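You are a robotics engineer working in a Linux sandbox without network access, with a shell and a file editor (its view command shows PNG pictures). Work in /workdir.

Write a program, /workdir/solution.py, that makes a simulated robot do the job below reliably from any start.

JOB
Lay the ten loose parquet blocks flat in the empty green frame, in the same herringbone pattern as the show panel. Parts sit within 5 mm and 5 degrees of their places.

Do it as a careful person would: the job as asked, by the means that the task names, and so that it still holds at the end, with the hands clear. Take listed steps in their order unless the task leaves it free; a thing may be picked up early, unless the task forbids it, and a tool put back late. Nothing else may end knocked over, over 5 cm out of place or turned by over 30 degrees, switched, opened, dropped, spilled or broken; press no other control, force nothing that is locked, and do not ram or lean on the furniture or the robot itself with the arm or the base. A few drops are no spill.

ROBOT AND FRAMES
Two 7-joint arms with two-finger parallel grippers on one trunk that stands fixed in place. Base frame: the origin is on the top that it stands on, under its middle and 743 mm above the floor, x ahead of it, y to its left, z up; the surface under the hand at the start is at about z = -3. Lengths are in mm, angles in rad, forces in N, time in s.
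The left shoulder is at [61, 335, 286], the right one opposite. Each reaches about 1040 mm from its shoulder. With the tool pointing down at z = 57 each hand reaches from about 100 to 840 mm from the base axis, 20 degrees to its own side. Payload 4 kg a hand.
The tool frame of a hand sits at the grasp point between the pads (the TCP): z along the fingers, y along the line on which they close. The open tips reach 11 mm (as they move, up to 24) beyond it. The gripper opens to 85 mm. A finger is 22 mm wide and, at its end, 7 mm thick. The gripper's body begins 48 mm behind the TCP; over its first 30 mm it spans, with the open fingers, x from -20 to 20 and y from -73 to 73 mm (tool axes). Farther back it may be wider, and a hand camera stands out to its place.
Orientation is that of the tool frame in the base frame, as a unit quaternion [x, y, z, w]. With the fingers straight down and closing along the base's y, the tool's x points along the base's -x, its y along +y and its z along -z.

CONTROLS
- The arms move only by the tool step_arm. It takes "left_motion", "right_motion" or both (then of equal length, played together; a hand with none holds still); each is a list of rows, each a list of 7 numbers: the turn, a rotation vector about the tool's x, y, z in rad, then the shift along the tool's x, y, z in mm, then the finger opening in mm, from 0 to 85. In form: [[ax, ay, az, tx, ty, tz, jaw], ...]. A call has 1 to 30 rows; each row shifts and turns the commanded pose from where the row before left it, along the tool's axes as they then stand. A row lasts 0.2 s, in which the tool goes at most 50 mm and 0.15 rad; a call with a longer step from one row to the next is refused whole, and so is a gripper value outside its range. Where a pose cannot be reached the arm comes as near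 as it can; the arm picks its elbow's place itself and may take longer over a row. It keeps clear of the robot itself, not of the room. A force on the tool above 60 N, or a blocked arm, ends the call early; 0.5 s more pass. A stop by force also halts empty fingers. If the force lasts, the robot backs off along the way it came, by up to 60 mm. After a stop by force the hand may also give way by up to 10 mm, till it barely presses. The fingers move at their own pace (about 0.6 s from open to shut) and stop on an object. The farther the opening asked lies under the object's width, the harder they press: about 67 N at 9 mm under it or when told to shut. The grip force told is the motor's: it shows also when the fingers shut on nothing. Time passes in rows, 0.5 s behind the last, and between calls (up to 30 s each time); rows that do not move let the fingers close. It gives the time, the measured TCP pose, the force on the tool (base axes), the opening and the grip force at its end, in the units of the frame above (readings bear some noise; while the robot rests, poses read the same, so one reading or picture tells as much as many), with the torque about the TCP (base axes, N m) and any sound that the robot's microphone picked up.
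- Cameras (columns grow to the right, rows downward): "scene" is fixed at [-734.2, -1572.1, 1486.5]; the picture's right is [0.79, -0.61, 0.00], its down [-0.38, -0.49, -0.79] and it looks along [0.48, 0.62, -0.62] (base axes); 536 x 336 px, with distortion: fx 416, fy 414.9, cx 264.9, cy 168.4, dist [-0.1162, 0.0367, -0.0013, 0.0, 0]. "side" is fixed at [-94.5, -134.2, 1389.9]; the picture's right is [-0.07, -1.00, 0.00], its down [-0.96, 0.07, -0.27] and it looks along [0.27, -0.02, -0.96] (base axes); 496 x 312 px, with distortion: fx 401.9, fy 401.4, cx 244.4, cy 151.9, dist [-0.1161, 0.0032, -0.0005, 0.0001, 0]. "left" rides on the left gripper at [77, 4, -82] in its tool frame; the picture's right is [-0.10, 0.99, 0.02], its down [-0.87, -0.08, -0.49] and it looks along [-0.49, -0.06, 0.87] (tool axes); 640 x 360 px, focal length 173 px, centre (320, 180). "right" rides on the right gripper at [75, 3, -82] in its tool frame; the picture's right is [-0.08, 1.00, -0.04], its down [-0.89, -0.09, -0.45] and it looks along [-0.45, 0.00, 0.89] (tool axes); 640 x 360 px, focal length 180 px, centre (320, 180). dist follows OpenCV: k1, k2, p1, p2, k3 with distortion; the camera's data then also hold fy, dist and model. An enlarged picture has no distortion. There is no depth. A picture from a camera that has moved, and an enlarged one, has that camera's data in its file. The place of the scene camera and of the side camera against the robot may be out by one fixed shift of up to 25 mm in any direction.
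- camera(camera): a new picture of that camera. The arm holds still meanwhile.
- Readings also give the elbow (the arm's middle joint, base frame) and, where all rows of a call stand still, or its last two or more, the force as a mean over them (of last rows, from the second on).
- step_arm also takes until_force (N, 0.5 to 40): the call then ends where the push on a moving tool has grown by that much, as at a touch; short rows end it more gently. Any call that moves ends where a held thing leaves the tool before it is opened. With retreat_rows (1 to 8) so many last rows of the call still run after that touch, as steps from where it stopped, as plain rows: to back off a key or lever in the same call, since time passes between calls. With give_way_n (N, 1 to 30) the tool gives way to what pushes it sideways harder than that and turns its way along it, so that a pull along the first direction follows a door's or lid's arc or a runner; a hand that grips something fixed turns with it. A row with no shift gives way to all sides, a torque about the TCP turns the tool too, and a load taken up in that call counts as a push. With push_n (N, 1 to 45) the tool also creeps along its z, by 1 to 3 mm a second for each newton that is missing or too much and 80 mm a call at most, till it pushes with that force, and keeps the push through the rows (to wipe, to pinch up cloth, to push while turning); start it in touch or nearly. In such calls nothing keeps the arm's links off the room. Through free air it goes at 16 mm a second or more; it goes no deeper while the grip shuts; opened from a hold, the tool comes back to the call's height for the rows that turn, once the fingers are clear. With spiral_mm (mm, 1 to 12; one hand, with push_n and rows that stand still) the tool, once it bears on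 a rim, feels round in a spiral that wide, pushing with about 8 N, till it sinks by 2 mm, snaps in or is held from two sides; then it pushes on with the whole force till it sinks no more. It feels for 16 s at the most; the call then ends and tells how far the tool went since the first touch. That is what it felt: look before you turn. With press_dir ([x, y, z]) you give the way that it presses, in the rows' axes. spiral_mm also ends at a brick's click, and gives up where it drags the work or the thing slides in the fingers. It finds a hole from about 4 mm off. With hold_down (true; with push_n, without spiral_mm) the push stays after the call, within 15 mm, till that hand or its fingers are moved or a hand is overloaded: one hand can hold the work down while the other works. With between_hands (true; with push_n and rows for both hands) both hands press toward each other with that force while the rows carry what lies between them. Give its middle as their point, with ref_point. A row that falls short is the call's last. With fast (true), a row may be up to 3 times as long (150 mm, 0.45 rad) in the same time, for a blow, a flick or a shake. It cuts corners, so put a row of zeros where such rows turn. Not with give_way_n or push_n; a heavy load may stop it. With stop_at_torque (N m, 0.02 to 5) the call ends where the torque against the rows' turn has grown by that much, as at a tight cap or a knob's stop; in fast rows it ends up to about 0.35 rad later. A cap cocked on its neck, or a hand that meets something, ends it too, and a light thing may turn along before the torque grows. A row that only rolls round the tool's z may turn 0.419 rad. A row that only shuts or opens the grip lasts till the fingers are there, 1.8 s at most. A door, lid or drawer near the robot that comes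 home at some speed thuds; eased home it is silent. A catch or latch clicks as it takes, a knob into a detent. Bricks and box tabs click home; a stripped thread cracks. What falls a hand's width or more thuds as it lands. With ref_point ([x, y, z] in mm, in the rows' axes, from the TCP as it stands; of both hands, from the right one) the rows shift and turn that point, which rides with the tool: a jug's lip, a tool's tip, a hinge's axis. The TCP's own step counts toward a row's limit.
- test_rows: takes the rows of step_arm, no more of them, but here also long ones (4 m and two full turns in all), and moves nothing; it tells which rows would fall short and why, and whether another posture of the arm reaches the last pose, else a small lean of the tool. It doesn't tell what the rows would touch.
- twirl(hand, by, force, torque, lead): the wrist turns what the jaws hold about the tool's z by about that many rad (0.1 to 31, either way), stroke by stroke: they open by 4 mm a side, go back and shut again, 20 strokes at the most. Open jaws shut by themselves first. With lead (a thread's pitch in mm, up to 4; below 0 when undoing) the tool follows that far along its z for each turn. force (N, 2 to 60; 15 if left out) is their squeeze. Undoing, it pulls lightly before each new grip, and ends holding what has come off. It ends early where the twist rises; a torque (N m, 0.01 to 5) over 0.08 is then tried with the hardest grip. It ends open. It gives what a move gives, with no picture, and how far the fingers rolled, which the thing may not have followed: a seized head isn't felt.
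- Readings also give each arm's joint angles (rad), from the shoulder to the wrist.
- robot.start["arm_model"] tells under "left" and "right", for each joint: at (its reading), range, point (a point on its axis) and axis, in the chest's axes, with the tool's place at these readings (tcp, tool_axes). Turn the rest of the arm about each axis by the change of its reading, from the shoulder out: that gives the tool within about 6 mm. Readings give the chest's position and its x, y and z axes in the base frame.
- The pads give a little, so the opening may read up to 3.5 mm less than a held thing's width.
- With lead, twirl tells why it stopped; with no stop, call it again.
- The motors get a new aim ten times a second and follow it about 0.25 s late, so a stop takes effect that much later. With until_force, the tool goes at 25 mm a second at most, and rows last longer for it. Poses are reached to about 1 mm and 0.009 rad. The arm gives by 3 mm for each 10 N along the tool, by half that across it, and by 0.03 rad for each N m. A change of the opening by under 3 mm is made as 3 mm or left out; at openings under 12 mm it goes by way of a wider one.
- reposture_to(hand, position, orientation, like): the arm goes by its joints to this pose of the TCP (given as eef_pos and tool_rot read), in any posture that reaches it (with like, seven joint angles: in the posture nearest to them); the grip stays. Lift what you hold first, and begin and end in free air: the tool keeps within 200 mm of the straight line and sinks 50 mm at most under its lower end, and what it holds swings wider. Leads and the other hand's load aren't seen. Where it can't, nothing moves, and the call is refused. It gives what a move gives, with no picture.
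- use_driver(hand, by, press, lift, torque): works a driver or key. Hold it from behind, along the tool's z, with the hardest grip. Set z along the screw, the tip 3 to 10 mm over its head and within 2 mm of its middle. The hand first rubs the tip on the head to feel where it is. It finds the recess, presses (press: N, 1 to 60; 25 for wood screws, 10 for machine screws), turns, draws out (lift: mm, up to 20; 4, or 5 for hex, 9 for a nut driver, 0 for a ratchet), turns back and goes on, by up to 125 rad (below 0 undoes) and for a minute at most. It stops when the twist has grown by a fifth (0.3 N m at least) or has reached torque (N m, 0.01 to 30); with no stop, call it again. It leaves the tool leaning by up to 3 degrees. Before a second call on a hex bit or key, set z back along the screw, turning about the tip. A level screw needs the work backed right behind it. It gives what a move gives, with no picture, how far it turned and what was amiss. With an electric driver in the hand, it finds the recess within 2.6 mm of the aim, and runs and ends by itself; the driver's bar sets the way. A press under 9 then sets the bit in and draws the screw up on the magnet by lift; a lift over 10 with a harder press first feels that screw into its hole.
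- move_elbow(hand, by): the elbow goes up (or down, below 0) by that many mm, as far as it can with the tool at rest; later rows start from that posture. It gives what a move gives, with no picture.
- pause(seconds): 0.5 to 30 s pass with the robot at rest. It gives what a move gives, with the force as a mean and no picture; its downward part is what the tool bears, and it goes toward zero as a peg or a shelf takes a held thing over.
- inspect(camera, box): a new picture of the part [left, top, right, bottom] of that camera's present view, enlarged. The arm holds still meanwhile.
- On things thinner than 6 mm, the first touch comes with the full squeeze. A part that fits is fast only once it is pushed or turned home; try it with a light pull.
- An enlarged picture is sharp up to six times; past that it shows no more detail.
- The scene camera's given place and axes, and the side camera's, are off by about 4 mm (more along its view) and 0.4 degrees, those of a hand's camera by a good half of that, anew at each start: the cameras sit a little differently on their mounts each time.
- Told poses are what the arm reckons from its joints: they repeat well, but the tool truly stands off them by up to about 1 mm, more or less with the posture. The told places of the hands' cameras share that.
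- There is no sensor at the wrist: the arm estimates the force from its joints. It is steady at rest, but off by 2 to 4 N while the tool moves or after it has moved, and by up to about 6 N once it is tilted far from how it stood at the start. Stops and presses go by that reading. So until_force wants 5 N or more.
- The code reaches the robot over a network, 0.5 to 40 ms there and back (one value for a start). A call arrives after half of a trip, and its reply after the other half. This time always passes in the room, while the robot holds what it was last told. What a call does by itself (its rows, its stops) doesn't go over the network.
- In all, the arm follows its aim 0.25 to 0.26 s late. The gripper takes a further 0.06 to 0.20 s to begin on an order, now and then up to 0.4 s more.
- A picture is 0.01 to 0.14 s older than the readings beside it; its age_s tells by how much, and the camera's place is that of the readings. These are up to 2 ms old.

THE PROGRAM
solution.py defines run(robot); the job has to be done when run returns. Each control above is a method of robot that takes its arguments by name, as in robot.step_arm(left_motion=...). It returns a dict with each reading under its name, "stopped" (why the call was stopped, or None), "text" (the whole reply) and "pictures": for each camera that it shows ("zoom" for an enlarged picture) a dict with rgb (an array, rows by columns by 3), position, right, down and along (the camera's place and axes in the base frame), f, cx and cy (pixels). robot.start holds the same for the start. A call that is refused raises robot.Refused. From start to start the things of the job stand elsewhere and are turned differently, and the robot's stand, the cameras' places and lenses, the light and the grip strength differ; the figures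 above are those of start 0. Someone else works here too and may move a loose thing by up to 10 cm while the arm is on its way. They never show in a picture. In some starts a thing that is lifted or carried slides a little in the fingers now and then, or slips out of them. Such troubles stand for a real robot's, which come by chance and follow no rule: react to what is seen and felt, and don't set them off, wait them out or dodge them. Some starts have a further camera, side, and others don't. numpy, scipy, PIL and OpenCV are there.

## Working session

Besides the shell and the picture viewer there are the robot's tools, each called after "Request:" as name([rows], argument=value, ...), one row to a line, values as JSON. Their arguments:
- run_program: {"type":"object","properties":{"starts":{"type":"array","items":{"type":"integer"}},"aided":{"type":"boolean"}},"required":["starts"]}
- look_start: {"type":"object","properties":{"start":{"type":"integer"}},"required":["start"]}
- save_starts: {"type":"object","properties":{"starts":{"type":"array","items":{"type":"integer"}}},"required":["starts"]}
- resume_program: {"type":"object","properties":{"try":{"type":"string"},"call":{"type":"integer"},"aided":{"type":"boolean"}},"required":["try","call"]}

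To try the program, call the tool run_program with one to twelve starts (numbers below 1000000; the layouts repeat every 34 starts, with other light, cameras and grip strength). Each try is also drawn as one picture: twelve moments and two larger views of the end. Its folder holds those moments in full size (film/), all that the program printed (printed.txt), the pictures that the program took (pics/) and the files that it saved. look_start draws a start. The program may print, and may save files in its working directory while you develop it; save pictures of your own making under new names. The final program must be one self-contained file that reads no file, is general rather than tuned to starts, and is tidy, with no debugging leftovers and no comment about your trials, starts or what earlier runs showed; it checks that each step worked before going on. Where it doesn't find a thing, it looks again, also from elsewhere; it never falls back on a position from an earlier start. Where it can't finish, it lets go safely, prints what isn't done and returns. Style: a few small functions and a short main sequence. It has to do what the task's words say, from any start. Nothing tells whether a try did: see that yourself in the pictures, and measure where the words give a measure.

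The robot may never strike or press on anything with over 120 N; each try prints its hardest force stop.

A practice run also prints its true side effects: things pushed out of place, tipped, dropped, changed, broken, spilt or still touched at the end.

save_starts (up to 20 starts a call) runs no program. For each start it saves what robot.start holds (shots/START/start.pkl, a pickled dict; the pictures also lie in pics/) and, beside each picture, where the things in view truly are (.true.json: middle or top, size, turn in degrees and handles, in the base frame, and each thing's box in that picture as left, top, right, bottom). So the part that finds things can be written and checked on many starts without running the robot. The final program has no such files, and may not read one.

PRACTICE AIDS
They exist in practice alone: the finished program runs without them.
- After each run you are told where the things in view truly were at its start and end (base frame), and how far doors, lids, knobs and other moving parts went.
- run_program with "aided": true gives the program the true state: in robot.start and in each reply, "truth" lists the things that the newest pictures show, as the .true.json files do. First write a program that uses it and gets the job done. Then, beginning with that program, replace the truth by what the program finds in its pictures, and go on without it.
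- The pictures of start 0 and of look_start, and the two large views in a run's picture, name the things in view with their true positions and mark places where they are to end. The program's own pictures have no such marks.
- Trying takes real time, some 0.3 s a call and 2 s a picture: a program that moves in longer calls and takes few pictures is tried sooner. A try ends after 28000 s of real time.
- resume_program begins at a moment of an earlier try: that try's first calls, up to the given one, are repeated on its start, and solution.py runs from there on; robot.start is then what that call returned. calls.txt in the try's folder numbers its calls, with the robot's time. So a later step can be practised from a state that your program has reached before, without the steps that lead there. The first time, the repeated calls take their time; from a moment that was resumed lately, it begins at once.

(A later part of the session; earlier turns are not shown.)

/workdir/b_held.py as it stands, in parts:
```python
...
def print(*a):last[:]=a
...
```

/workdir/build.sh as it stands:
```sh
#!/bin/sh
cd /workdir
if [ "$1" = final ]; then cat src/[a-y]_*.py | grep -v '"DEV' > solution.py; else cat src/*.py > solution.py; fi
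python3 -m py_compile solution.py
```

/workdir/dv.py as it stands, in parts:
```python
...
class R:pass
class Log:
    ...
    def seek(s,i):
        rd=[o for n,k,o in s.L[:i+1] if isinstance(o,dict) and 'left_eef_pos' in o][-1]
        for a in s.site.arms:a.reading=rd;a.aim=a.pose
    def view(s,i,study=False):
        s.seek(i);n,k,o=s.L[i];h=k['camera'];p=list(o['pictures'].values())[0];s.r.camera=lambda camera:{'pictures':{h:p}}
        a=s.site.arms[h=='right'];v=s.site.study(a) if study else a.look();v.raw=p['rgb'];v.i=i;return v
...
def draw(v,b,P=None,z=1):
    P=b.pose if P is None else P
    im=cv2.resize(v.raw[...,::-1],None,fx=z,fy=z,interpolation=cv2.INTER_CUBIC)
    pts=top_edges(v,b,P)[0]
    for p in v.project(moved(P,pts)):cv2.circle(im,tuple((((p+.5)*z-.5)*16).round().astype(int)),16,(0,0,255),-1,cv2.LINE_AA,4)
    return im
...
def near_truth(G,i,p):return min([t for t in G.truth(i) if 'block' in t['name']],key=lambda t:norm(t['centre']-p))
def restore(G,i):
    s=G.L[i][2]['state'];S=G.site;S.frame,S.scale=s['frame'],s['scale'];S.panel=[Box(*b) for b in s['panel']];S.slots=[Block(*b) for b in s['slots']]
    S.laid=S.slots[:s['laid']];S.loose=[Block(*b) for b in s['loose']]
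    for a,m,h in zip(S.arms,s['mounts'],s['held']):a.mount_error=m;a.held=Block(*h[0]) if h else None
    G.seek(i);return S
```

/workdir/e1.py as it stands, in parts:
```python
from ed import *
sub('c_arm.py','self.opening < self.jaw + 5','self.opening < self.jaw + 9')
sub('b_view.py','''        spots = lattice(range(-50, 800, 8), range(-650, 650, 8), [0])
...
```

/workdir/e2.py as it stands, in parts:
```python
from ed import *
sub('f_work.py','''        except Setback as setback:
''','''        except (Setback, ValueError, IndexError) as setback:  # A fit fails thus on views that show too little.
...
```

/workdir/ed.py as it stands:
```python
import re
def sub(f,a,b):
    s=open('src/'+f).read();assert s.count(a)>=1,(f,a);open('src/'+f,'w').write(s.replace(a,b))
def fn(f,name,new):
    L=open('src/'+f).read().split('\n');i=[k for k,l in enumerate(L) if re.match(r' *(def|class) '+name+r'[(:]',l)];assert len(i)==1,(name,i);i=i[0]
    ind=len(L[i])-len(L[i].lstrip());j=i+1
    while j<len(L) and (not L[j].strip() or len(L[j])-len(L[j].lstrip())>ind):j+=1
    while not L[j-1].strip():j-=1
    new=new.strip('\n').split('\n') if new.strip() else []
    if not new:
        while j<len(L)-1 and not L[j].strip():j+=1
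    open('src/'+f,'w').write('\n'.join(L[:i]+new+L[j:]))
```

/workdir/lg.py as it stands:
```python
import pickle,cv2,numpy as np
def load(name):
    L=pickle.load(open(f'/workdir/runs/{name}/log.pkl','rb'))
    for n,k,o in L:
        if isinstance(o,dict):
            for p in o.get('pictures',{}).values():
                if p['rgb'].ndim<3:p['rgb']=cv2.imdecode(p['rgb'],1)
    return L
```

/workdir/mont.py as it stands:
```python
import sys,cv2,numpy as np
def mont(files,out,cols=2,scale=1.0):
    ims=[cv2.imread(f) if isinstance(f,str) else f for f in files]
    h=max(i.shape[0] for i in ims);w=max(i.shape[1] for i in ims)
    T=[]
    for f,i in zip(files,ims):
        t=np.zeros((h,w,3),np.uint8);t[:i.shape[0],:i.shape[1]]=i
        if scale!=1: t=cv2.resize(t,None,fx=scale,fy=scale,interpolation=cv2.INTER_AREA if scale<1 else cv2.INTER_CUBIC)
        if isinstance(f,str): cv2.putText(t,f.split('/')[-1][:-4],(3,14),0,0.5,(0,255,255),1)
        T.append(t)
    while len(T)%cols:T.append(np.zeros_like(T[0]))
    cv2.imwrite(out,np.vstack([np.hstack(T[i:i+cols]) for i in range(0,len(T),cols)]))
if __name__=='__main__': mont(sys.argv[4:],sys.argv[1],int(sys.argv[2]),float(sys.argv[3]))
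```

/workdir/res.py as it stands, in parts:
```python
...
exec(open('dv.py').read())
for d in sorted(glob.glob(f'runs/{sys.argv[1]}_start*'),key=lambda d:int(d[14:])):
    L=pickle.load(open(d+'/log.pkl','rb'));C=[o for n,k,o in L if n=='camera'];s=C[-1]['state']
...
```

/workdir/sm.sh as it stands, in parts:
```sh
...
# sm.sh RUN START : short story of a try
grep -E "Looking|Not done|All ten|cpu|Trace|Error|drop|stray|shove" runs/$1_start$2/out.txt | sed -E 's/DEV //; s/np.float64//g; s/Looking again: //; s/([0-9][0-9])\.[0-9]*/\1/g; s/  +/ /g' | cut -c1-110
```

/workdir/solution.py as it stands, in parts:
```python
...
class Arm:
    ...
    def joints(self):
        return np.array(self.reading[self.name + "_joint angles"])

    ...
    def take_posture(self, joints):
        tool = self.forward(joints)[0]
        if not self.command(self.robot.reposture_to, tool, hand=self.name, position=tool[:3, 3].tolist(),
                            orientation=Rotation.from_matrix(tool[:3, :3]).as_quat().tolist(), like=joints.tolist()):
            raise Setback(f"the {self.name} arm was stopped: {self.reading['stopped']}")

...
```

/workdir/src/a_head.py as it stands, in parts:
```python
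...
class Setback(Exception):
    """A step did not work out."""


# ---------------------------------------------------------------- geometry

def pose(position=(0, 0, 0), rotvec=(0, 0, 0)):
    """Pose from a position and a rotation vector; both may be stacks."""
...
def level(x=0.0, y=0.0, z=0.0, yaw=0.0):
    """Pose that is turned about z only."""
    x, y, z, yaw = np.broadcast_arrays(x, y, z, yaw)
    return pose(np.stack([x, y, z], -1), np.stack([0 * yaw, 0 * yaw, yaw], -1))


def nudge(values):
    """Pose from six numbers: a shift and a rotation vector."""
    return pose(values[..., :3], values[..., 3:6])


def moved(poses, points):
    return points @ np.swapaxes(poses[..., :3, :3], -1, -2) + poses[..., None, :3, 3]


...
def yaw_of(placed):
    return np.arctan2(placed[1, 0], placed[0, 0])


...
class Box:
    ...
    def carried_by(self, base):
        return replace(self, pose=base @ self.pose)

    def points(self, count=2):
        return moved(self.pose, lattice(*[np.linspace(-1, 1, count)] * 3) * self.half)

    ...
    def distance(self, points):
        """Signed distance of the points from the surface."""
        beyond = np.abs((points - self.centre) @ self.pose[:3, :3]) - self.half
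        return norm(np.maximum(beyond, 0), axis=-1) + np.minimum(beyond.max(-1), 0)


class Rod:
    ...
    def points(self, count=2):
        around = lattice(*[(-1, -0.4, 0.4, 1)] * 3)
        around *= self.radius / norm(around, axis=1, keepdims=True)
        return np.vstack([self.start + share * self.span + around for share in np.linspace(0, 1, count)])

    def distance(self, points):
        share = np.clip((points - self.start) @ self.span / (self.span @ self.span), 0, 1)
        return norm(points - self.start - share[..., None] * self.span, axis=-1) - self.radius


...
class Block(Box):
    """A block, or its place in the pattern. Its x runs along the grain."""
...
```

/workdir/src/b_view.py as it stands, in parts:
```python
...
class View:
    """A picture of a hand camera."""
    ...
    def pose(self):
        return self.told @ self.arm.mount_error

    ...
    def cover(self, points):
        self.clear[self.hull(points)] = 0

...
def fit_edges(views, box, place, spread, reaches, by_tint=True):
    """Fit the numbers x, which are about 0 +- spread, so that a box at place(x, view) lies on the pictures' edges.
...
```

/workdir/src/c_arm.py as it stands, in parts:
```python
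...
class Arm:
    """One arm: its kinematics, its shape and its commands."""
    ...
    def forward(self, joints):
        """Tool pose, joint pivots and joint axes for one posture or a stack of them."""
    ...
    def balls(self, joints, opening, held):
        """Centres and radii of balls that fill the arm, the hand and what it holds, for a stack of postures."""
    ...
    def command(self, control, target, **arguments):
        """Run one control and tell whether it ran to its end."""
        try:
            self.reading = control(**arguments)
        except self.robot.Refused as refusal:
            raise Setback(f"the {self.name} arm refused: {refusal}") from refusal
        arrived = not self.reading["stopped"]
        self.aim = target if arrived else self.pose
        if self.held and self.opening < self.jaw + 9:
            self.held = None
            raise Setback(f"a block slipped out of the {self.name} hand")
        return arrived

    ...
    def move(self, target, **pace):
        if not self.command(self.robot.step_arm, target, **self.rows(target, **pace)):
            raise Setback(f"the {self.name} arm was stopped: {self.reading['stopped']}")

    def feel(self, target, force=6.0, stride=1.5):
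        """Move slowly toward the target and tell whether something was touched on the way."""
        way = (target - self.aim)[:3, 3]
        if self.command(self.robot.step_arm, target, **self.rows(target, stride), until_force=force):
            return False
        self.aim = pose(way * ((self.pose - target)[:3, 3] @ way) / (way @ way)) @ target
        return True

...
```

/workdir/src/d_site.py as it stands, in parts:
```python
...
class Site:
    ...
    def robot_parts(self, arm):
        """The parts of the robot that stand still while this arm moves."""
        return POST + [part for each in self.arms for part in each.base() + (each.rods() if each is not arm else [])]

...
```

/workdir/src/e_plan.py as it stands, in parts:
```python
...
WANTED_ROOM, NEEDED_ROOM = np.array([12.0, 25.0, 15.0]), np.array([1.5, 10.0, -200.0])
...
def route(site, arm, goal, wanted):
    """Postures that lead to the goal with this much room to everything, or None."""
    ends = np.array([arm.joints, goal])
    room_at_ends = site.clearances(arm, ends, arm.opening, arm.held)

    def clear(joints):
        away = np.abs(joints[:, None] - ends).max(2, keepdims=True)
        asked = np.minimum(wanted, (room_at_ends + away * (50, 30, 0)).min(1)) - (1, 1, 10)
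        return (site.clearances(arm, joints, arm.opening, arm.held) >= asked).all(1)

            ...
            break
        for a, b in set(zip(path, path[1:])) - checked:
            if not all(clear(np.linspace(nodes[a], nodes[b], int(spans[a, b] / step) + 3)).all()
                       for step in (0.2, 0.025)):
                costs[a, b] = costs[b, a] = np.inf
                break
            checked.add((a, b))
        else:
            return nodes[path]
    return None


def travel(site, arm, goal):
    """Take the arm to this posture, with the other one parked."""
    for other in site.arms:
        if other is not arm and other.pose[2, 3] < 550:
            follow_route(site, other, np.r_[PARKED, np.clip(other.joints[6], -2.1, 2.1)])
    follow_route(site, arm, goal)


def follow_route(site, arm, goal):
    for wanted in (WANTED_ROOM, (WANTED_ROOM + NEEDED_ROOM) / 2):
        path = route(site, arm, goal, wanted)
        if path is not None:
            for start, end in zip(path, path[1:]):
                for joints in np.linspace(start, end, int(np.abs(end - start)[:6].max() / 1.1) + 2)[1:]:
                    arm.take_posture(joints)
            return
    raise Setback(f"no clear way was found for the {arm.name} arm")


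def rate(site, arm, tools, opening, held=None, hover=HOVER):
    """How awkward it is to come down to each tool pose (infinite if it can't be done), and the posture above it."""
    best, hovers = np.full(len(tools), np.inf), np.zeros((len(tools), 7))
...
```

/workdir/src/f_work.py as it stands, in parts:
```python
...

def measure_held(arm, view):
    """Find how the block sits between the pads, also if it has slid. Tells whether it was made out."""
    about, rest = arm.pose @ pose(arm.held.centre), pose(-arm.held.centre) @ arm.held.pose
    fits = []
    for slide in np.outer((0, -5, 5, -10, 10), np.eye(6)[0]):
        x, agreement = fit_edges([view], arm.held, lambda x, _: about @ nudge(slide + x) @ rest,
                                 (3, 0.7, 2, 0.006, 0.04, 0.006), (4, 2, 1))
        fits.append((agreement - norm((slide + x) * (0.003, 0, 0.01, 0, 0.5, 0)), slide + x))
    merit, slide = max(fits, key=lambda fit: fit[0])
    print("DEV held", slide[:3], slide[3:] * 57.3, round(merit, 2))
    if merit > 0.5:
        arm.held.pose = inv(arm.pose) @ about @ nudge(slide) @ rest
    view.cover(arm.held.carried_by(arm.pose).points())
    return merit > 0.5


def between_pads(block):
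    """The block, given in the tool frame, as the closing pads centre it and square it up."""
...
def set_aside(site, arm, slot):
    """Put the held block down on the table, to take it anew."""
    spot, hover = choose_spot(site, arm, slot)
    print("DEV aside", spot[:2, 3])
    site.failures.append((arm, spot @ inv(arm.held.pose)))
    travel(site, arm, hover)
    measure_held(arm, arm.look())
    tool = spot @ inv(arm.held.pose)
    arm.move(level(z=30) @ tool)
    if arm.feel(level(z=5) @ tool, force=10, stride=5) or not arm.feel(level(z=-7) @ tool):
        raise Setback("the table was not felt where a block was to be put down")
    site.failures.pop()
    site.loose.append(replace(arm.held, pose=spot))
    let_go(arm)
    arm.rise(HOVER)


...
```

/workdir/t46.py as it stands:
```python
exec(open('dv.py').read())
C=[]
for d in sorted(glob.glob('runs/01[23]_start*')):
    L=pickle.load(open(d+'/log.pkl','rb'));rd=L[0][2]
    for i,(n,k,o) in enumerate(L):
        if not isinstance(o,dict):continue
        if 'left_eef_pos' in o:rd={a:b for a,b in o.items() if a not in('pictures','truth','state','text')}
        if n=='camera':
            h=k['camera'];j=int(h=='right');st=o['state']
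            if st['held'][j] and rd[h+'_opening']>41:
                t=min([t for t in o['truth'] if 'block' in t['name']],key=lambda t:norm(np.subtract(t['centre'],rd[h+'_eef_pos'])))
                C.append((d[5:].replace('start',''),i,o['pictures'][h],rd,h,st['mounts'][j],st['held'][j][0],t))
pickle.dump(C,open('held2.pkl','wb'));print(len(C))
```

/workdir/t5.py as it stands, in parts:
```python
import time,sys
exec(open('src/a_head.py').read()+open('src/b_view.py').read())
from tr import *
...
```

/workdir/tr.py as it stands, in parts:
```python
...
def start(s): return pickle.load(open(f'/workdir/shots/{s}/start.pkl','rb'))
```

```bash
cd /workdir && w(){ sed 's/np.float64//g' runs/014_start$1/out.txt | awk -F'[][]' "\$2>=$2 && \$2<=$3" | grep -v "still\|wall"| cut -c1-140; echo; }; w 44 158 210; cat > t45.py <<'E'
exec(open('dv.py').read())
G=Log('014_start43');fs=[]
for i in (404,407,416,421):
    S=restore(G,i);v=G.view(i);a=v.arm
    t=near_truth(G,i,v.tool[:3,3]);print(i,'prior',(a.pose@a.held.pose)[:3,3],'true',t['centre'],t['tilt'],'true in tool',(inv(a.pose)@level(*t['centre']))[:3,3])
    measure_held(a,v);b=a.held.carried_by(a.pose);print('  fit',b.centre,b.pose[2,:2]*57)
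    v=G.view(i);f=f'v/b{i}.png';cv2.imwrite(f,draw(v,b,z=2)[:600,320:960]);fs.append(f)
mont(fs,'v/m.png',2,.8)
G=Log('014_start44')
for i in range(160,210):
    n,k,o=G.L[i]
    if 'left_force' in o and n!='camera' and max(norm(o['left_force']),norm(o['right_force']))>6:print(i,n,o['left_force'],o['right_force'],str(o['stopped'])[:70])
E
python3 t45.py
```

```text
[159] DEV pick left (3, True) [546.47 256.06   3.32] [-0.52 -0.26 -1.65] 1.0 [0. 0.]
[167] DEV held [ 1.58 -0.89  0.45] [-0.03 -0.57 -0.14] 0.94
[167] DEV lay [-25.16 -25.16  22.78] [2.1  2.08] tips 13.6
[169] DEV held [ 0.22 -0.18 -0.23] [0.01 0.29 0.03] 0.92
[171] DEV  shift [20.   20.    9.79] [20.31 20.15 10.88] False [-0.2, -0.9, -1.6]
[172] DEV  shift [-0.7  -0.7   9.79] [1.32 0.08 8.78] False [-3.8, -5.1, 0.3]
[173] DEV  shift [1.62 0.38 9.79] [1.43 0.52 8.38] False [-2.2, -1.7, 0.4]
[177] DEV  press 0.6
[183] DEV pick left (2, False) [755.54 191.35   3.32] [-3.48 -1.12  0.19] 0.98 [0. 0.]
[191] DEV held [-0.61 -1.06  0.85] [-0.05  0.57 -0.15] 0.96
[191] DEV lay [-72.71  45.37  22.78] [2.02 2.1 ] tips 14.1
[194] DEV held [ 0.19  0.12 -0.39] [ 0.01 -0.4  -0.06] 0.92
[196] DEV  shift [15.   15.   16.87] [16.29 14.61 16.45] False [0.3, -0.9, 0.0]
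[197] DEV  shift [ 3.   -2.   16.87] [ 2.84  0.6  16.45] False [2.1, -5.7, -0.1]
[198] DEV  shift [ 2.84  1.99 16.87] [ 1.65  1.36 16.55] False [0.0, -1.1, 0.4]
[199] DEV  shift [2.84 1.99 9.76] [1.63 1.65 9.45] False [-0.5, -0.3, 0.3]
[200] DEV  shift [-0.7   1.99  9.76] [0.29 1.48 8.85] False [-3.7, -3.9, 1.6]
[201] DEV  shift [0.59 1.99 9.76] [0.36 1.56 9.35] False [-1.2, -1.8, 0.1]
[205] DEV  press 0.5

404 prior [  60.05 -208.43   59.74] true [58.0, -208.0, 60.0] 0 true in tool [-9.43 -0.36 40.48]
DEV held [-5.02  0.34  1.81] [-0.08  0.95 -0.  ] 0.93
  fit [  55.07 -208.61   61.67] [-1.06  0.05]
407 prior [390.83 -55.17  67.26] true [391.0, -58.0, 65.0] 1 true in tool [-9.11  0.31 40.92]
DEV held [-3.78  0.01  1.56] [-0.01  1.81  0.01] 0.75
  fit [390.64 -51.32  68.63] [-1.95  0.06]
416 prior [ 550.1  -270.52   72.14] true [547.0, -277.0, 69.0] 3 true in tool [-9.17 -0.2  39.99]
DEV held [-3.05 -0.04  0.91] [ 0.02  1.25 -0.02] 0.8
  fit [ 551.55 -268.1    73.61] [-1.24  0.04]
421 prior [ 609.47 -300.27   72.06] true [605.0, -309.0, 66.0] 3 true in tool [-8.36 -0.19 40.87]
DEV held [ 0.78 -0.1   0.63] [0.02 0.76 0.01] 0.69
  fit [ 609.52 -300.4    71.07] [-0.52 -0.06]
172 step_arm [-3.8, -5.1, 0.3] [-1.1, -0.7, -1.7] None
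197 step_arm [2.1, -5.7, -0.1] [-1.2, -0.9, -1.6] None
```

View /workdir/v/m.png

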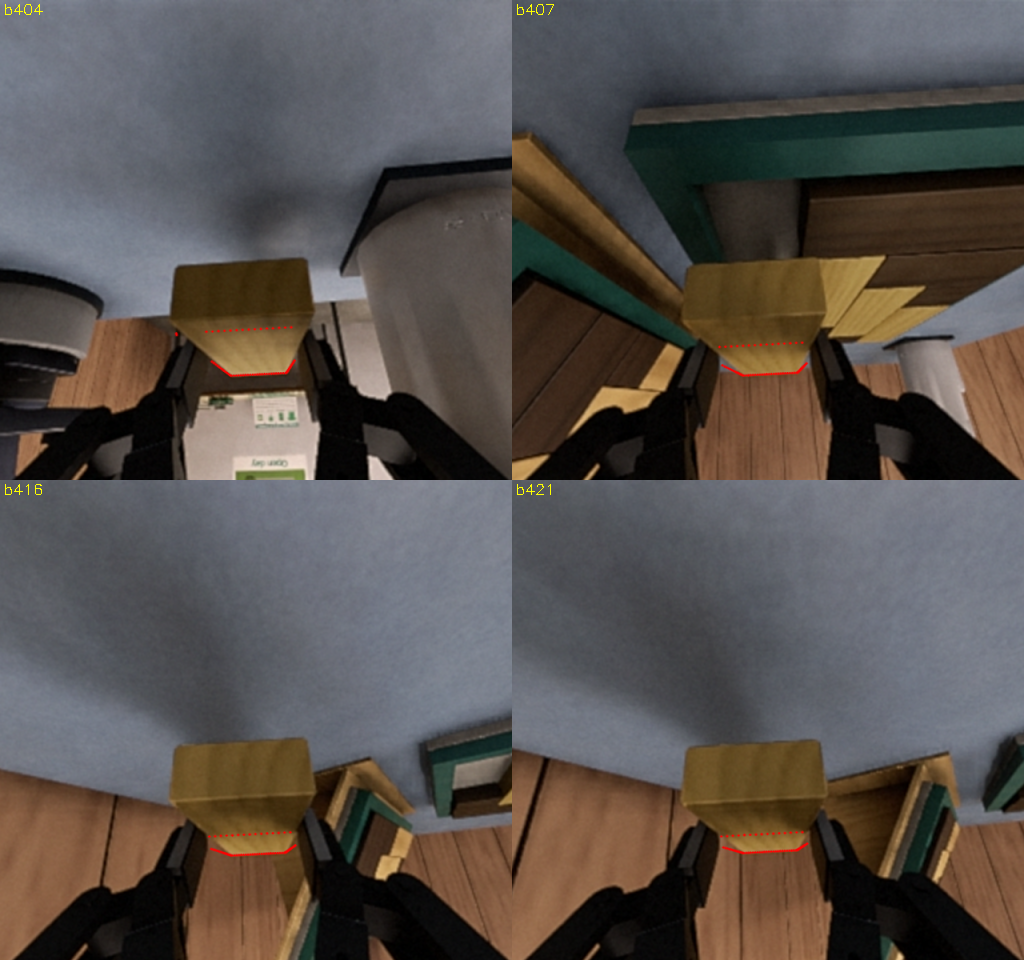

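```bash
cd /workdir && sed -i 's/01\[23\]_start/01[234]_start/' t46.py && python3 t46.py && cat > t48.py <<'E'
exec(open('dv.py').read())
C=pickle.load(open('held2.pkl','rb'));out=[];first=[];D=[];prev=None
for s,i,p,rd,n,me,h,t in C:
    T=pose(rd[n+'_eef_pos'],Rotation.from_quat(rd[n+'_tool_rot']).as_rotvec());c=(inv(T)@level(*t['centre']))[:3,3]
    new=not(prev and prev[0]==s and i-prev[1]<14 and prev[2]==n and prev[3]==h[2:])
    if new:h0=h;c0=c;first.append((c-h[0][:3,3]))
    else:
        d=c-c0
        if abs(d).max()>2:out.append((s,i,d.round(1),t['tilt'],round(T[2,0],2)))
    prev=(s,i,n,h[2:]);D.append((s,i,p,rd,n,me,h0,t,new))
    if new and abs(first[-1]).max()>2.6:print('first',s,i,first[-1].round(1),t['tilt'],round(T[2,0],2))
print(len(first),np.mean(first,0),np.std(first,0))
for o in out:print(*o)
pickle.dump(D,open('held3.pkl','wb'))
E
python3 t48.py
```

```text
769
first 012_12 234 [-1.1  0.6  3.6] 9 -0.14
first 012_12 574 [-0.8  0.4  2.6] 7 0.09
first 012_14 105 [2.2 0.6 3.3] 6 0.04
first 012_18 510 [1.4 0.5 3.7] 6 -0.31
first 012_19 244 [ 2.  -0.3  6. ] 3 -0.51
first 013_25 116 [ 2.9  0.6 -0.8] 0 0.0
first 013_30 381 [-1.6  0.1  5.6] 2 0.18
first 014_34 63 [ 2.7 -0.1  0.3] 0 -0.01
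first 014_37 145 [-0.2  4.9 47.1] 41 0.0
first 014_44 89 [-2.8 -0.7 -0.1] 0 0.0
first 014_55 219 [-2.8  0.4 -0.7] 0 -0.0
391 [-0.11 -0.    0.46] [0.98 0.5  2.48]
012_17 203 [0.7 0.5 6.2] 2 -0.17
012_17 380 [ 0.7 -0.7  3.4] 0 -0.18
012_19 270 [-1.   0.1  4.6] 0 0.18
012_22 108 [ 0.3 -0.1  2.2] 5 -0.01
013_11 196 [1.4 0.9 2.6] 4 -0.0
013_11 203 [ 1.3 -0.1  2.8] 5 0.02
013_13 154 [-0.6 -0.   2.2] 0 0.01
013_25 46 [ 2.4 -0.3  0.7] 1 -0.18
013_26 416 [-2.2  0.7  5.1] 10 0.33
014_35 329 [1.  0.3 4. ] 1 -0.02
014_37 351 [1.2 0.6 2.8] 3 -0.18
014_37 442 [-0.9 -0.   3.5] 1 0.36
014_4 117 [ 0.4 -0.5  4.2] 1 -0.17
014_4 173 [-3.4 -0.   4.2] 1 0.66
014_4 218 [ 0.1 -0.2  3.7] 1 -0.0
014_55 174 [0.3 0.2 4.9] 3 0.0
014_55 315 [ 0.4 -0.1  3.6] 2 -0.16
014_55 361 [0.8 0.5 6.5] 4 -0.18
014_55 448 [0.2 0.6 2.8] 6 -0.16
```

```bash
cd /workdir && cat > b_held.py <<'E'
exec(open('dv.py').read())
C=pickle.load(open('held3.pkl','rb'))
r=R();r.start=pickle.load(open('shots/0/start.pkl','rb'));A={n:Arm(r,n) for n in('left','right')}
real=print;last=[]
def print(*a):last[:]=a
def variant(starts,spread,pen,reach=(4,2,1)):
    def f(arm,view):
        block=arm.held.carried_by(arm.pose)
        about=level(*block.centre,np.arctan2(*arm.pose[1::-1,1])-np.pi/2);rest=inv(about)@block.pose;fits=[]
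        for slide in starts:
            x,ag=fit_edges([view],arm.held,lambda x,_:about@nudge(slide+x)@rest,spread,reach)
            fits.append((ag-norm((slide+x)*pen),slide+x))
        merit,slide=max(fits,key=lambda f:f[0]);print(round(merit,2))
        if merit>.5:arm.held.pose=inv(arm.pose)@about@nudge(slide)@rest
        return merit>.5
    return f
s4=np.array([(0,0,0,0,0,0),(0,0,-4,0,0,0),(0,0,-4,0,.1,0),(0,0,-4,0,-.1,0)],float)
f={'c':measure_held,'e':variant(s4,(1.5,.7,2,.006,.04,.006),(.02,0,.01,0,.4,0)),'f':variant(s4,(.7,.7,2,.006,.04,.006),(.03,0,.005,0,.3,0)),
 'g':variant(s4,(.4,.7,1,.006,.03,.006),(.03,0,.005,0,.3,0)),'h':variant(s4,(.7,.7,2,.006,.04,.006),(.03,0,.005,0,.3,0),(6,3,1.5))}[sys.argv[1]]
res=[]
for s,i,p,rd,n,me,h,t,new in C:
    if (s,i)==('014_37',145):continue
    p=dict(p,rgb=cv2.imdecode(p['rgb'],1))
    a=A[n];a.reading=rd;a.mount_error=me;tt=min(t['tilt'],180-t['tilt'])
    if new or not a.held:a.held=Block(*h)
    ok=f(a,View(p,a));q=last[-1];P=a.pose@a.held.pose
    e=(np.array(t['centre'])-P[:3,3])@level(yaw=np.arctan2(*a.pose[1::-1,1])-np.pi/2)[:3,:3];et=tt-np.degrees(np.arccos(min(abs(P[2,2]),1)))
    res.append((*e,et,q))
    if (abs(e[0])>2.8 or abs(e[2])>3 or abs(et)>2.7 or not ok):real(s,i,a.held.kind,e.round(1),tt,round(et,1),q)
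r=np.array(res);real(sys.argv[1],len(r),r.mean(0),r.std(0),abs(r).max(0),np.percentile(r[:,4],(0,1,5)))
E
export OMP_NUM_THREADS=1 OPENBLAS_NUM_THREADS=1; time (python3 b_held.py c > o0.txt & python3 b_held.py e > o1.txt; wait; python3 b_held.py f > o2.txt & python3 b_held.py g > o3.txt; wait); cat o0.txt o1.txt o2.txt o3.txt
```

```text
012_12 510 (3, False) [ 2.9  0.3 -2.5] 0 -0.5 0.75
013_11 196 (2, False) [ 7.3 -1.  -2.9] 4 2.5 0.81
013_11 291 (1, False) [ 0.6  0.  -0.4] 0 -0.1 0.49
013_13 154 (3, True) [ 1.5 -0.6 -3. ] 0 -2.5 0.87
013_13 396 (3, False) [2.9 0.8 0.5] 1 0.4 0.73
013_26 149 (3, True) [ 3.5  0.4 -0.2] 1 0.4 0.78
013_26 416 (3, False) [-1.6  0.3 -3. ] 10 6.8 0.7
013_27 64 (3, False) [ 3.4 -0.2 -0.8] 0 -1.2 0.88
014_37 53 (3, True) [-0.1 -1.4 -1.9] 0 -3.2 0.77
014_37 351 (1, False) [ 0.9  0.1 -5. ] 3 1.2 0.68
014_40 44 (3, True) [ 5.5 -0.   0.7] 0 -1.4 0.94
014_43 404 (3, True) [-2.9 -0.7 -1.7] 0 -1.1 0.93
014_43 407 (3, True) [-6.7 -0.  -3.6] 1 -1.0 0.75
014_43 416 (3, True) [-10.   -0.5  -4.6] 3 1.7 0.8
014_43 421 (3, True) [-9.7 -0.4 -5.1] 3 2.5 0.69
014_43 426 (3, True) [-6.9  0.4 -2.6] 3 1.7 0.71
014_55 113 (3, False) [ 2.8 -0.9  0.6] 0 -0.3 0.95
014_55 115 (3, False) [ 2.8 -0.9  0.8] 0 -0.1 0.71
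014_55 334 (1, False) [ 4.   0.  -0.6] 1 0.3 0.74
014_55 448 (3, True) [ 2.9 -0.5  0.4] 6 1.4 0.88
c 768 [ 0.14  0.03 -0.17 -0.19  0.9 ] [1.18 0.7  0.91 0.66 0.06] [9.98 3.2  5.07 6.84 1.  ] [0.49 0.69 0.77]
012_12 510 (3, False) [ 2.9  0.4 -2.3] 0 -0.2 0.74
012_17 334 (1, False) [-2.9  0.7  0.6] 16 -3.6 0.8
012_18 601 (2, False) [ 1.3 -0.3  1.1] 0 -2.9 0.84
012_18 603 (2, False) [ 1.2 -0.7  1.4] 0 -3.6 0.94
012_22 374 (1, False) [-2.4 -0.6  4. ] 1 -3.5 0.92
013_11 291 (1, False) [0.4 0.3 1.2] 0 -8.0 0.58
013_13 396 (3, False) [2.9 0.8 2.3] 1 0.4 0.81
013_23 91 (1, False) [-0.9 -0.2  1.8] 0 -4.5 0.6
014_37 53 (3, True) [ 0.3 -1.6 -0.3] 0 -5.7 0.81
014_37 55 (3, True) [ 0.  -1.9  1.3] 3 2.7 0.9
014_40 44 (3, True) [ 0.5 -0.2  2.5] 0 -3.3 0.88
e 768 [ 0.08  0.03  0.18 -0.35  0.9 ] [0.9  0.7  0.86 0.8  0.06] [2.93 3.14 4.03 8.04 1.  ] [0.58 0.7  0.78]
012_18 601 (2, False) [ 1.3 -0.3  1.2] 0 -3.0 0.85
012_18 603 (2, False) [ 1.2 -0.7  1.4] 0 -3.6 0.94
013_11 291 (1, False) [0.5 0.3 1. ] 0 -8.0 0.6
014_35 302 (3, True) [0.4 0.4 3.3] 1 -1.8 0.92
014_37 53 (3, True) [ 0.1 -1.6 -0.4] 0 -5.7 0.82
014_37 55 (3, True) [ 0.  -1.9  1.4] 3 2.8 0.92
014_40 44 (3, True) [ 0.4 -0.2  2.1] 0 -3.0 0.9
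014_44 89 (3, False) [3.3 0.4 1.8] 0 -0.1 0.94
014_44 91 (3, False) [3.6 1.1 0.7] 0 -0.9 0.96
f 768 [ 0.14  0.03  0.13 -0.33  0.91] [0.87 0.7  0.82 0.76 0.06] [3.62 3.17 3.26 8.01 1.  ] [0.6  0.71 0.79]
013_11 291 (1, False) [0.4 0.2 1.2] 0 -7.9 0.63
013_11 320 (3, False) [ 0.8 -0.4  2.5] 0 -3.5 0.84
013_25 116 (3, True) [-3.2  1.7  4. ] 0 -4.8 0.68
013_25 118 (3, True) [-1.7  2.1  3.7] 0 -6.8 0.66
013_29 345 (2, False) [0.1 0.  2.3] 0 -2.7 0.91
013_29 514 (3, True) [-1.7 -0.5  3.1] 0 -2.5 0.8
013_4 240 (3, True) [-0.4 -0.1  3.2] 0 -2.6 0.98
014_36 146 (3, True) [-0.1  0.4  3.3] 0 -1.2 0.9
014_37 221 (2, False) [-1.4 -0.6  1.1] 14 -2.8 0.88
014_39 262 (3, True) [-1.8  1.5  3. ] 0 -1.6 0.88
014_55 46 (3, True) [-2.3 -0.5  2.6] 0 -3.3 0.96
g 768 [ 0.09  0.03  0.15 -0.3   0.9 ] [0.86 0.69 0.89 0.74 0.06] [3.19 2.39 4.   7.91 1.  ] [0.57 0.68 0.77]
real	4m29.649s
user	8m25.548s
sys	0m8.122s
```

```bash
cd /workdir && sed -i "s/^ 'g':variant/ 'i':variant(s4,(1,.7,2,.006,.04,.006),(.02,0,.01,0,1.0,0)),'j':variant(s4[:2],(1,.7,2,.006,.04,.006),(.02,0,.01,0,.6,0)),'g':variant/" b_held.py; export OMP_NUM_THREADS=1 OPENBLAS_NUM_THREADS=1; time (python3 b_held.py i > o0.txt & python3 b_held.py j > o1.txt; wait); cat o0.txt o1.txt
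```

```text
012_19 134 (1, False) [-0.4 -0.6  0. ] 0 -2.8 0.84
013_11 291 (1, False) [ 0.6  0.  -0.4] 0 -0.1 0.5
013_13 396 (3, False) [2.8 0.8 2.2] 1 0.5 0.79
013_23 91 (1, False) [-0.3 -0.2  1.1] 0 -4.7 0.6
013_23 93 (1, False) [-0.2 -0.6  0.7] 1 -2.8 0.64
014_37 53 (3, True) [ 0.2 -1.6 -0.4] 0 -5.7 0.77
014_40 44 (3, True) [ 0.4 -0.2  2.4] 0 -3.2 0.89
i 768 [ 0.12  0.03  0.12 -0.27  0.9 ] [0.86 0.69 0.83 0.7  0.06] [2.84 3.15 2.88 5.67 1.  ] [0.5  0.71 0.78]
012_19 134 (1, False) [-0.4 -0.6  0. ] 0 -2.8 0.85
012_22 372 (1, False) [ 0.8 -0.4 -4.2] 22 -7.7 0.54
013_11 291 (1, False) [ 0.6  0.  -0.4] 0 -0.1 0.48
013_13 396 (3, False) [2.8 0.8 2.2] 1 0.5 0.79
013_26 416 (3, False) [-0.5  0.5 -2.6] 10 4.5 0.73
014_37 53 (3, True) [-0.1 -1.4 -2. ] 0 -3.0 0.75
j 768 [ 0.13  0.02  0.06 -0.25  0.9 ] [0.85 0.7  0.84 0.7  0.06] [2.84 3.17 4.25 7.7  1.  ] [0.48 0.69 0.76]
real	2m4.577s
user	3m8.152s
sys	0m3.876s
```

```bash
cd /workdir && cat > e4.py <<'E'
from ed import *
fn('f_work.py','measure_held','''
def measure_held(arm, view):
    """Find how the block sits between the pads, also if it has slid. Tells whether it was made out."""
    block = arm.held.carried_by(arm.pose)
    about = level(*block.centre, np.arctan2(-arm.pose[0, 1], arm.pose[1, 1]))
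    rest, fits = inv(about) @ block.pose, []
    for slide in np.outer((0, -4), np.eye(6)[2]):
        x, agreement = fit_edges([view], block, lambda x, _: about @ nudge(slide + x) @ rest,
                                 (1, 0.7, 2, 0.006, 0.04, 0.006), (4, 2, 1))
        fits.append((agreement - norm((slide + x) * (0.02, 0, 0.01, 0, 0.6, 0)), slide + x))
    merit, slide = max(fits, key=lambda fit: fit[0])
    print("DEV held", slide[:3], slide[3:] * 57.3, round(merit, 2))
    if merit > 0.45:
        arm.held.pose = inv(arm.pose) @ about @ nudge(slide) @ rest
    view.cover(arm.held.carried_by(arm.pose).points())
    return merit > 0.45
''')
sub('f_work.py','arm.feel(level(z=5) @ tool, force=10, stride=5)','arm.feel(level(z=10) @ tool, force=10, stride=5)')
E
python3 e4.py; cat > t49.py <<'E'
exec(open('dv.py').read())
for name in ('013_start4','014_start4','014_start43','014_start55'):
    G=Log(name)
    for i,(n,k,o) in enumerate(G.L):
        if isinstance(o,str):
            S=restore(G,max(j for j in G.pics if j<i and G.L[j][0]=='camera'));G.seek(i);a=S.arms[k['hand']=='right'];other=S.arms[k['hand']!='right']
            q=np.linspace(a.joints,k['like'],7);T=a.forward(q)[0]
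            print(name,i,o,'\n from',a.joints,'\n to  ',np.array(k['like']),'\n other',other.joints,'\n',T[[0,3,6],:3,3].round().tolist())
            c,r=a.balls(q,a.opening,a.held)
            print(' room',[ (j,(p.distance(c)-r).min(1).round().tolist()) for j,p in enumerate(S.robot_parts(a)) if (p.distance(c)-r).min()<70])
E
python3 t49.py
```

```text
013_start4 235 it found no way there; nothing moved 
 from [ 1.17  0.98 -0.01  1.22  0.63  0.17 -0.18] 
 to   [ 1.08  0.75  0.    1.84  1.37 -0.39 -0.88] 
 other [ 0.09 -0.05 -0.1   0.9  -0.01  1.9   0.05] 
 [[403.0, 420.0, 119.0], [356.0, 365.0, 112.0], [250.0, 271.0, 92.0]]
 room [(8, [58.0, 58.0, 58.0, 58.0, 58.0, 58.0, 58.0])]
014_start4 169 it found no way there; nothing moved 
 from [ 1.17  0.98 -0.01  1.23  0.58  0.17 -0.13] 
 to   [ 1.08  0.75  0.    1.85  1.37 -0.39 -0.88] 
 other [ 0.03 -0.04 -0.15  0.89 -0.01  1.9   2.11] 
 [[404.0, 416.0, 118.0], [358.0, 362.0, 113.0], [250.0, 269.0, 92.0]]
 room [(8, [58.0, 58.0, 58.0, 58.0, 58.0, 58.0, 58.0])]
014_start43 171 it found no way there; nothing moved 
 from [ 0.84  0.48  0.    2.15  0.74  0.14 -0.62] 
 to   [ 0.72  0.51  0.    2.28  1.56 -0.41 -0.74] 
 other [ 0.19 -0.05 -0.01  0.9   0.    1.9   2.1 ] 
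 [[395.0, 1.0, 104.0], [371.0, 30.0, 99.0], [288.0, 33.0, 90.0]]
 room [(8, [58.0, 58.0, 58.0, 58.0, 58.0, 58.0, 58.0])]
014_start55 43 it found no way there; nothing moved 
 from [ 1.25  1.13  0.25  0.94  0.61  0.07 -0.55] 
 to   [ 1.36  0.9   0.5   1.57  1.5  -0.58 -1.42] 
 other [ 0.2  -0.05  0.    0.9   0.    1.9   2.1 ] 
 [[478.0, 492.0, 162.0], [421.0, 450.0, 151.0], [329.0, 337.0, 95.0]]
 room [(8, [58.0, 58.0, 58.0, 58.0, 58.0, 58.0, 58.0])]
```

```bash
cd /workdir && sed -n 40,45p runs/014_start55/calls.txt | cut -c1-200; python3 - <<'E'
import pickle
L=pickle.load(open('runs/014_start55/log.pkl','rb'));k=L[43][1];st=L[0][2]
pickle.dump(({a:b for a,b in st.items() if a!='truth'},k),open('tmp.pkl','wb'))
import glob,base64,numpy as np
st={a:b for a,b in st.items() if a not in('truth','text')};st['pictures']={h:{a:(b.tolist() if hasattr(b,'tolist') else b) for a,b in st['pictures'][h].items() if a!='rgb'} for h in('left','right')}
src=''.join(open(f).read() for f in sorted(glob.glob('src/[a-y]_*.py')))
src+=f'''
ST={st!r}
K={k!r}
def run(robot):
    class R: pass
    r=R(); r.start=ST; a=Arm(r,'right'); a.robot=robot; a.reading=robot.pause(seconds=0.5)
    q0,q1=a.joints,np.array(K['like'])
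    for n in (1,2,4):
        try:
            for q in np.linspace(q0,q1,n+1)[1:]:
                a.take_posture(q); print(n,q.round(2),a.joints.round(2),a.reading['time'])
            print('ok',n); a.take_posture(q0); print('back',a.joints.round(2))
        except Setback as e:
            print(n,q.round(2),e)
            with suppress(Setback): a.take_posture(q0)
'''
open('solution.py','w').write(src)
E
python3 -c "import solution"
```

```text
40 68.1 s step_arm
41 68.1 s camera
42 71.4 s reposture_to
43 76.3 s reposture_to
44 78.5 s reposture_to
45 78.5 s camera
```

Request:
resume_program(try="014_start55", call=42, aided=true)

```text
start 55: the program ran to its end; ended at 78 s after 9 calls; force stops 0; side effects: hb block4 is still touched; picture: runs/015_start55/film.png
truly, at the start (base frame, mm): long smoked oak block middle [147.0, -139.0, 10.0], turned 79.0 degrees; long oak block middle [152.0, 466.0, 10.0], turned 92.0 degrees; long oak block middle [619.0, 11.0, 10.0], turned 171.0 degrees; short smoked oak block middle [405.0, -69.0, 10.0], turned 127.0 degrees; long oak block middle [453.0, 546.0, 10.0], turned -111.0 degrees; square smoked oak block middle [257.0, -94.0, 10.0], turned 74.0 degrees; square smoked oak block middle [93.0, 56.0, 10.0], turned -123.0 degrees; short smoked oak block middle [255.0, 46.0, 10.0], turned -93.0 degrees; long oak block middle [670.0, 492.0, 10.0], turned -72.0 degrees; long smoked oak block middle [335.0, 598.0, 10.0], turned -4.0 degrees; parquet frame middle [394.0, 293.0, 12.0], turned -95.0 degrees; show panel middle [687.0, 216.0, 128.0], turned -98.0 degrees
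truly, at the end (base frame, mm): long smoked oak block middle [147.0, -139.0, 10.0], turned 79.0 degrees; long oak block middle [152.0, 466.0, 10.0], turned 92.0 degrees; long oak block middle [619.0, 11.0, 10.0], turned 171.0 degrees; short smoked oak block middle [405.0, -69.0, 10.0], turned 127.0 degrees; long oak block middle [331.0, 370.0, 72.0], turned -95.0 degrees; square smoked oak block middle [257.0, -94.0, 10.0], turned 74.0 degrees; square smoked oak block middle [93.0, 56.0, 10.0], turned -123.0 degrees; short smoked oak block middle [255.0, 46.0, 10.0], turned -93.0 degrees; long oak block middle [670.0, 492.0, 10.0], turned -72.0 degrees; long smoked oak block middle [335.0, 598.0, 10.0], turned -4.0 degrees; parquet frame middle [394.0, 293.0, 12.0], turned -95.0 degrees; show panel middle [687.0, 216.0, 128.0], turned -98.0 degrees
1 [ 1.36  0.9   0.5   1.57  1.5  -0.58 -1.42] the right arm refused: it found no way there; nothing moved
2 [ 1.31  1.02  0.38  1.25  1.06 -0.25 -0.98] [ 1.28  1.01  0.31  1.25  1.   -0.22 -0.89] 75.5
2 [ 1.36  0.9   0.5   1.57  1.5  -0.58 -1.42] [ 1.33  0.89  0.44  1.57  1.52 -0.55 -1.41] 77.7
ok 2
2 [ 1.36  0.9   0.5   1.57  1.5  -0.58 -1.42] the right arm refused: it found no way there; nothing moved
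4 [ 1.28  1.07  0.31  1.1   0.83 -0.09 -0.77] the right arm refused: it found no way there; nothing moved
```

```bash
cd /workdir && cat > e5.py <<'E'
from ed import *
sub('a_head.py','''    """A step did not work out."""
''','''    """A step did not work out."""


class Refusal(Setback):
    """The robot would not begin a move."""
''')
sub('c_arm.py','raise Setback(f"the {self.name} arm refused','raise Refusal(f"the {self.name} arm refused')
fn('e_plan.py','follow_route','''
def follow_route(site, arm, goal):
    path = route(site, arm, goal, WANTED_ROOM) or route(site, arm, goal, (WANTED_ROOM + NEEDED_ROOM) / 2)
    if not path:
        raise Setback(f"no clear way was found for the {arm.name} arm")
    for start, end in zip(path, path[1:]):
        for joints in np.linspace(start, end, int(np.abs(end - start)[:6].max() / 1.1) + 2)[1:]:
            try:
                arm.take_posture(joints)
            except Refusal:
                arm.take_posture((arm.joints + joints) / 2)
                arm.take_posture(joints)
''')
sub('e_plan.py','''            return nodes[path]
    return None''','''            return list(nodes[path])
    return []''')
sub('e_plan.py','with this much room to everything, or None."""','with this much room to everything; none if no way is found."""')
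E
python3 e5.py; grep "height error" runs/014_start34/out.txt; cat > solution.py <<'E'
def run(robot):
    s = robot.start
    h = min(("left", "right"), key=lambda h: s[h + "_eef_pos"][2]); j = s[h + "_opening"]
    print(h, s[h + "_eef_pos"], s[h + "_tool_rot"])
    robot.step_arm(**{h + "_motion": [[0, 0, 0, 0, 0, -6, j]]})
    r = robot.step_arm(**{h + "_motion": [[0, 0, 0, 0, 5, 0, j]] * 28})
    print(r[h + "_eef_pos"], r[h + "_force"])
    robot.step_arm(**{h + "_motion": [[0, 0, 0, 0, 0, -30, j]] * 8})
E
```

```text
[29] DEV height error 1.4973832226461372
```

Request:
resume_program(try="014_start34", call=29, aided=true)

```text
start 34: the program ran to its end; ended at 71 s after 3 calls; force stops 0; side effects: none; picture: runs/016_start34/film.png
truly, at the start (base frame, mm): long smoked oak block middle [372.0, 160.0, 7.0], turned 90.0 degrees; long oak block middle [128.0, 152.0, 7.0], turned -39.0 degrees; long oak block middle [263.0, 181.0, 7.0], turned 72.0 degrees; short smoked oak block middle [182.0, -366.0, 7.0], turned 74.0 degrees; long oak block middle [598.0, 190.0, 7.0], turned 143.0 degrees; square smoked oak block middle [125.0, -532.0, 7.0], turned 175.0 degrees; square smoked oak block middle [499.0, -399.0, 7.0], turned -97.0 degrees; short smoked oak block middle [390.0, -381.0, 7.0], turned -38.0 degrees; long oak block middle [457.0, -266.0, 7.0], turned 103.0 degrees; long smoked oak block middle [391.0, -579.0, 7.0], turned -157.0 degrees; show panel middle [627.0, -177.0, 134.0], turned -93.0 degrees; parquet frame middle [287.0, -117.0, 9.0], turned -92.0 degrees; wax carton middle [672.0, 465.0, 55.0], turned -88.0 degrees; glide carton middle [638.0, -666.0, 27.0], turned -101.0 degrees
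truly, at the end (base frame, mm): long smoked oak block middle [372.0, 160.0, 7.0], turned 90.0 degrees; long oak block middle [128.0, 152.0, 7.0], turned -39.0 degrees; long oak block middle [263.0, 181.0, 7.0], turned 72.0 degrees; short smoked oak block middle [182.0, -366.0, 7.0], turned 74.0 degrees; long oak block middle [598.0, 190.0, 7.0], turned 143.0 degrees; square smoked oak block middle [125.0, -532.0, 7.0], turned 175.0 degrees; square smoked oak block middle [499.0, -399.0, 7.0], turned -97.0 degrees; short smoked oak block middle [390.0, -381.0, 7.0], turned -38.0 degrees; long oak block middle [457.0, -266.0, 7.0], turned 103.0 degrees; long smoked oak block middle [391.0, -579.0, 7.0], turned -157.0 degrees; parquet frame middle [287.0, -117.0, 9.0], turned -92.0 degrees; show panel middle [627.0, -177.0, 134.0], turned -93.0 degrees
right [286.6, -117.8, 30.2] [0.019, 1.0, 0.0, -0.002]
[291.7, 21.6, 36.9] [0.6, -2.1, 1.9]
```

View /workdir/runs/016_start34/film.png

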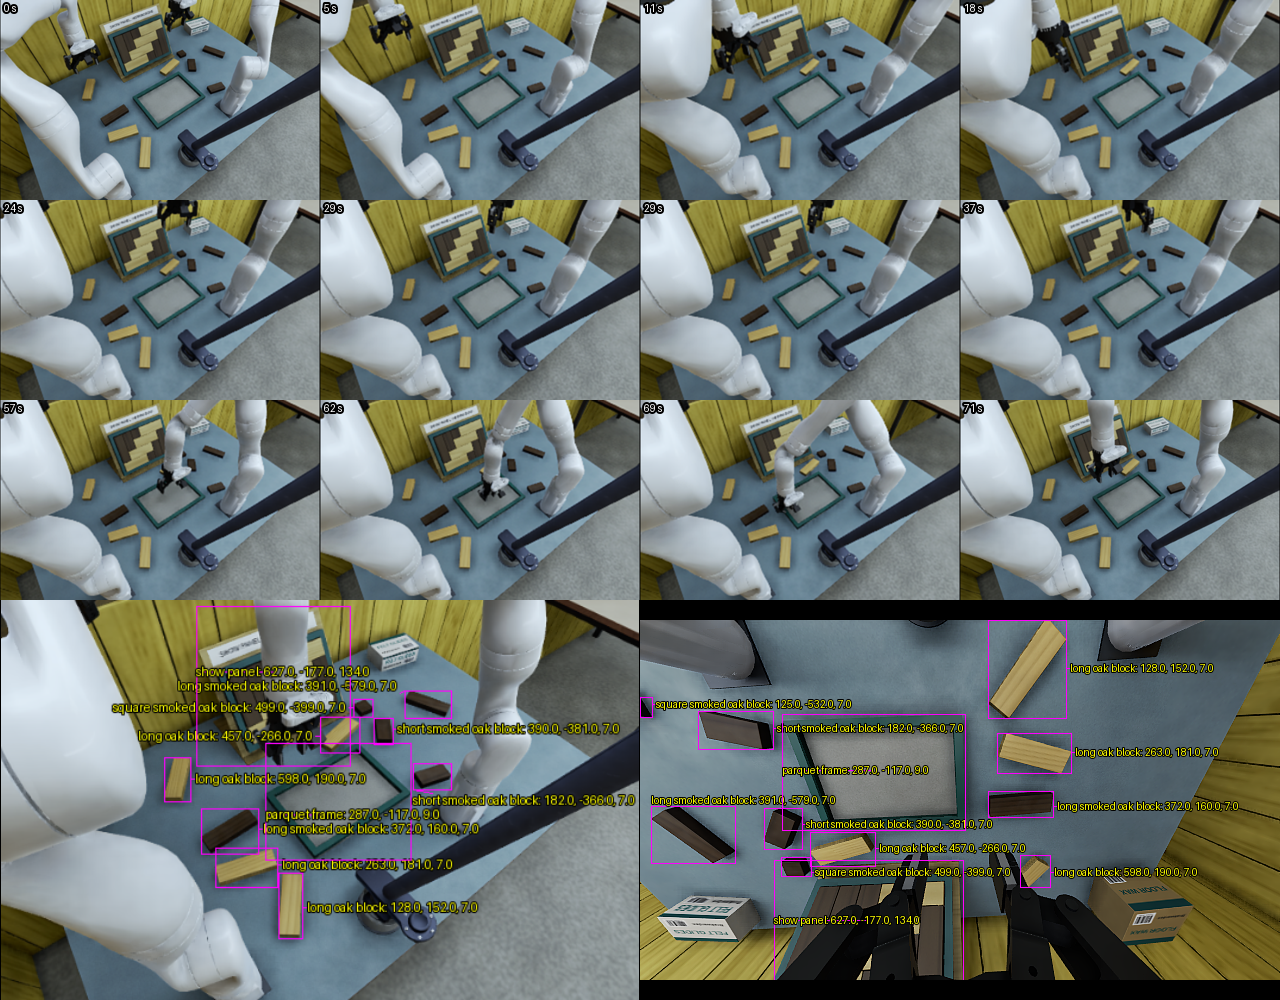

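```bash
cd /workdir && ./build.sh && cat > t50.py <<'E'
exec(open('dv.py').read())
A={}
for d in sorted(glob.glob(f'runs/{sys.argv[1]}_start*')):
    if 'All ten' not in open(d+'/out.txt').read():continue
    L=pickle.load(open(d+'/log.pkl','rb'));C=[o for n,k,o in L if n=='camera'];s=C[-1]['state']
    fr=[t for o in C for t in o.get('truth',[]) if 'frame' in t['name']]
    T={tuple(t['centre']):t for o in C[-6:] for t in o['truth'] if 'block' in t['name']}.values()
    F=level(*fr[0]['centre'][:2],0,yaw_of([o for o in C if o['state']['slots']][0]['state']['frame']));e=[]
    for t in T:
        c=moved(inv(F),np.array([t['centre']],float))[0,:2]/(24*s['scale']);e.append((c-c.round())*24*s['scale']);A.setdefault(tuple(c.round().astype(int).tolist()),[]).append(e[-1])
    print(d[5:].replace('start',''),norm(e,axis=1).max().round(1),end='; ')
print()
for k,v in sorted(A.items()):print(k,np.mean(v,0),np.std(v,0),norm(v,axis=1).max().round(1))
E
python3 t50.py '01[34]'
```

```text
013_11 2.8; 013_13 3.5; 013_23 3.1; 013_24 2.9; 013_25 3.2; 013_26 3.1; 013_27 2.5; 013_28 3.2; 013_29 2.4; 013_30 3.2; 013_7 2.7; 014_34 2.2; 014_35 2.9; 014_36 2.8; 014_37 3.8; 014_39 3.6; 014_4 3.9; 014_40 3.2; 014_42 3.3; 014_43 3.4; 014_44 4.9; 014_50 3.2; 014_55 2.6; 
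(-5, 1) [-0.74 -0.33] [0.75 0.57] 3.3
(-3, -3) [-0.83 -0.64] [0.77 0.45] 3.8
(-3, 2) [-1.47 -1.1 ] [0.72 0.68] 4.6
(-1, -1) [-1.53 -1.36] [0.55 0.37] 3.8
(-1, 3) [-2.15 -1.64] [0.7  0.77] 4.9
(1, -3) [-1.63 -0.56] [0.61 0.47] 4.0
(1, 1) [-2.22 -1.61] [0.42 0.32] 3.8
(3, -2) [-2.36 -0.55] [0.56 0.37] 4.3
(3, 3) [-1.7  -0.61] [1.04 0.81] 4.2
(5, -1) [-1.6  -0.66] [0.93 0.5 ] 4.1
```

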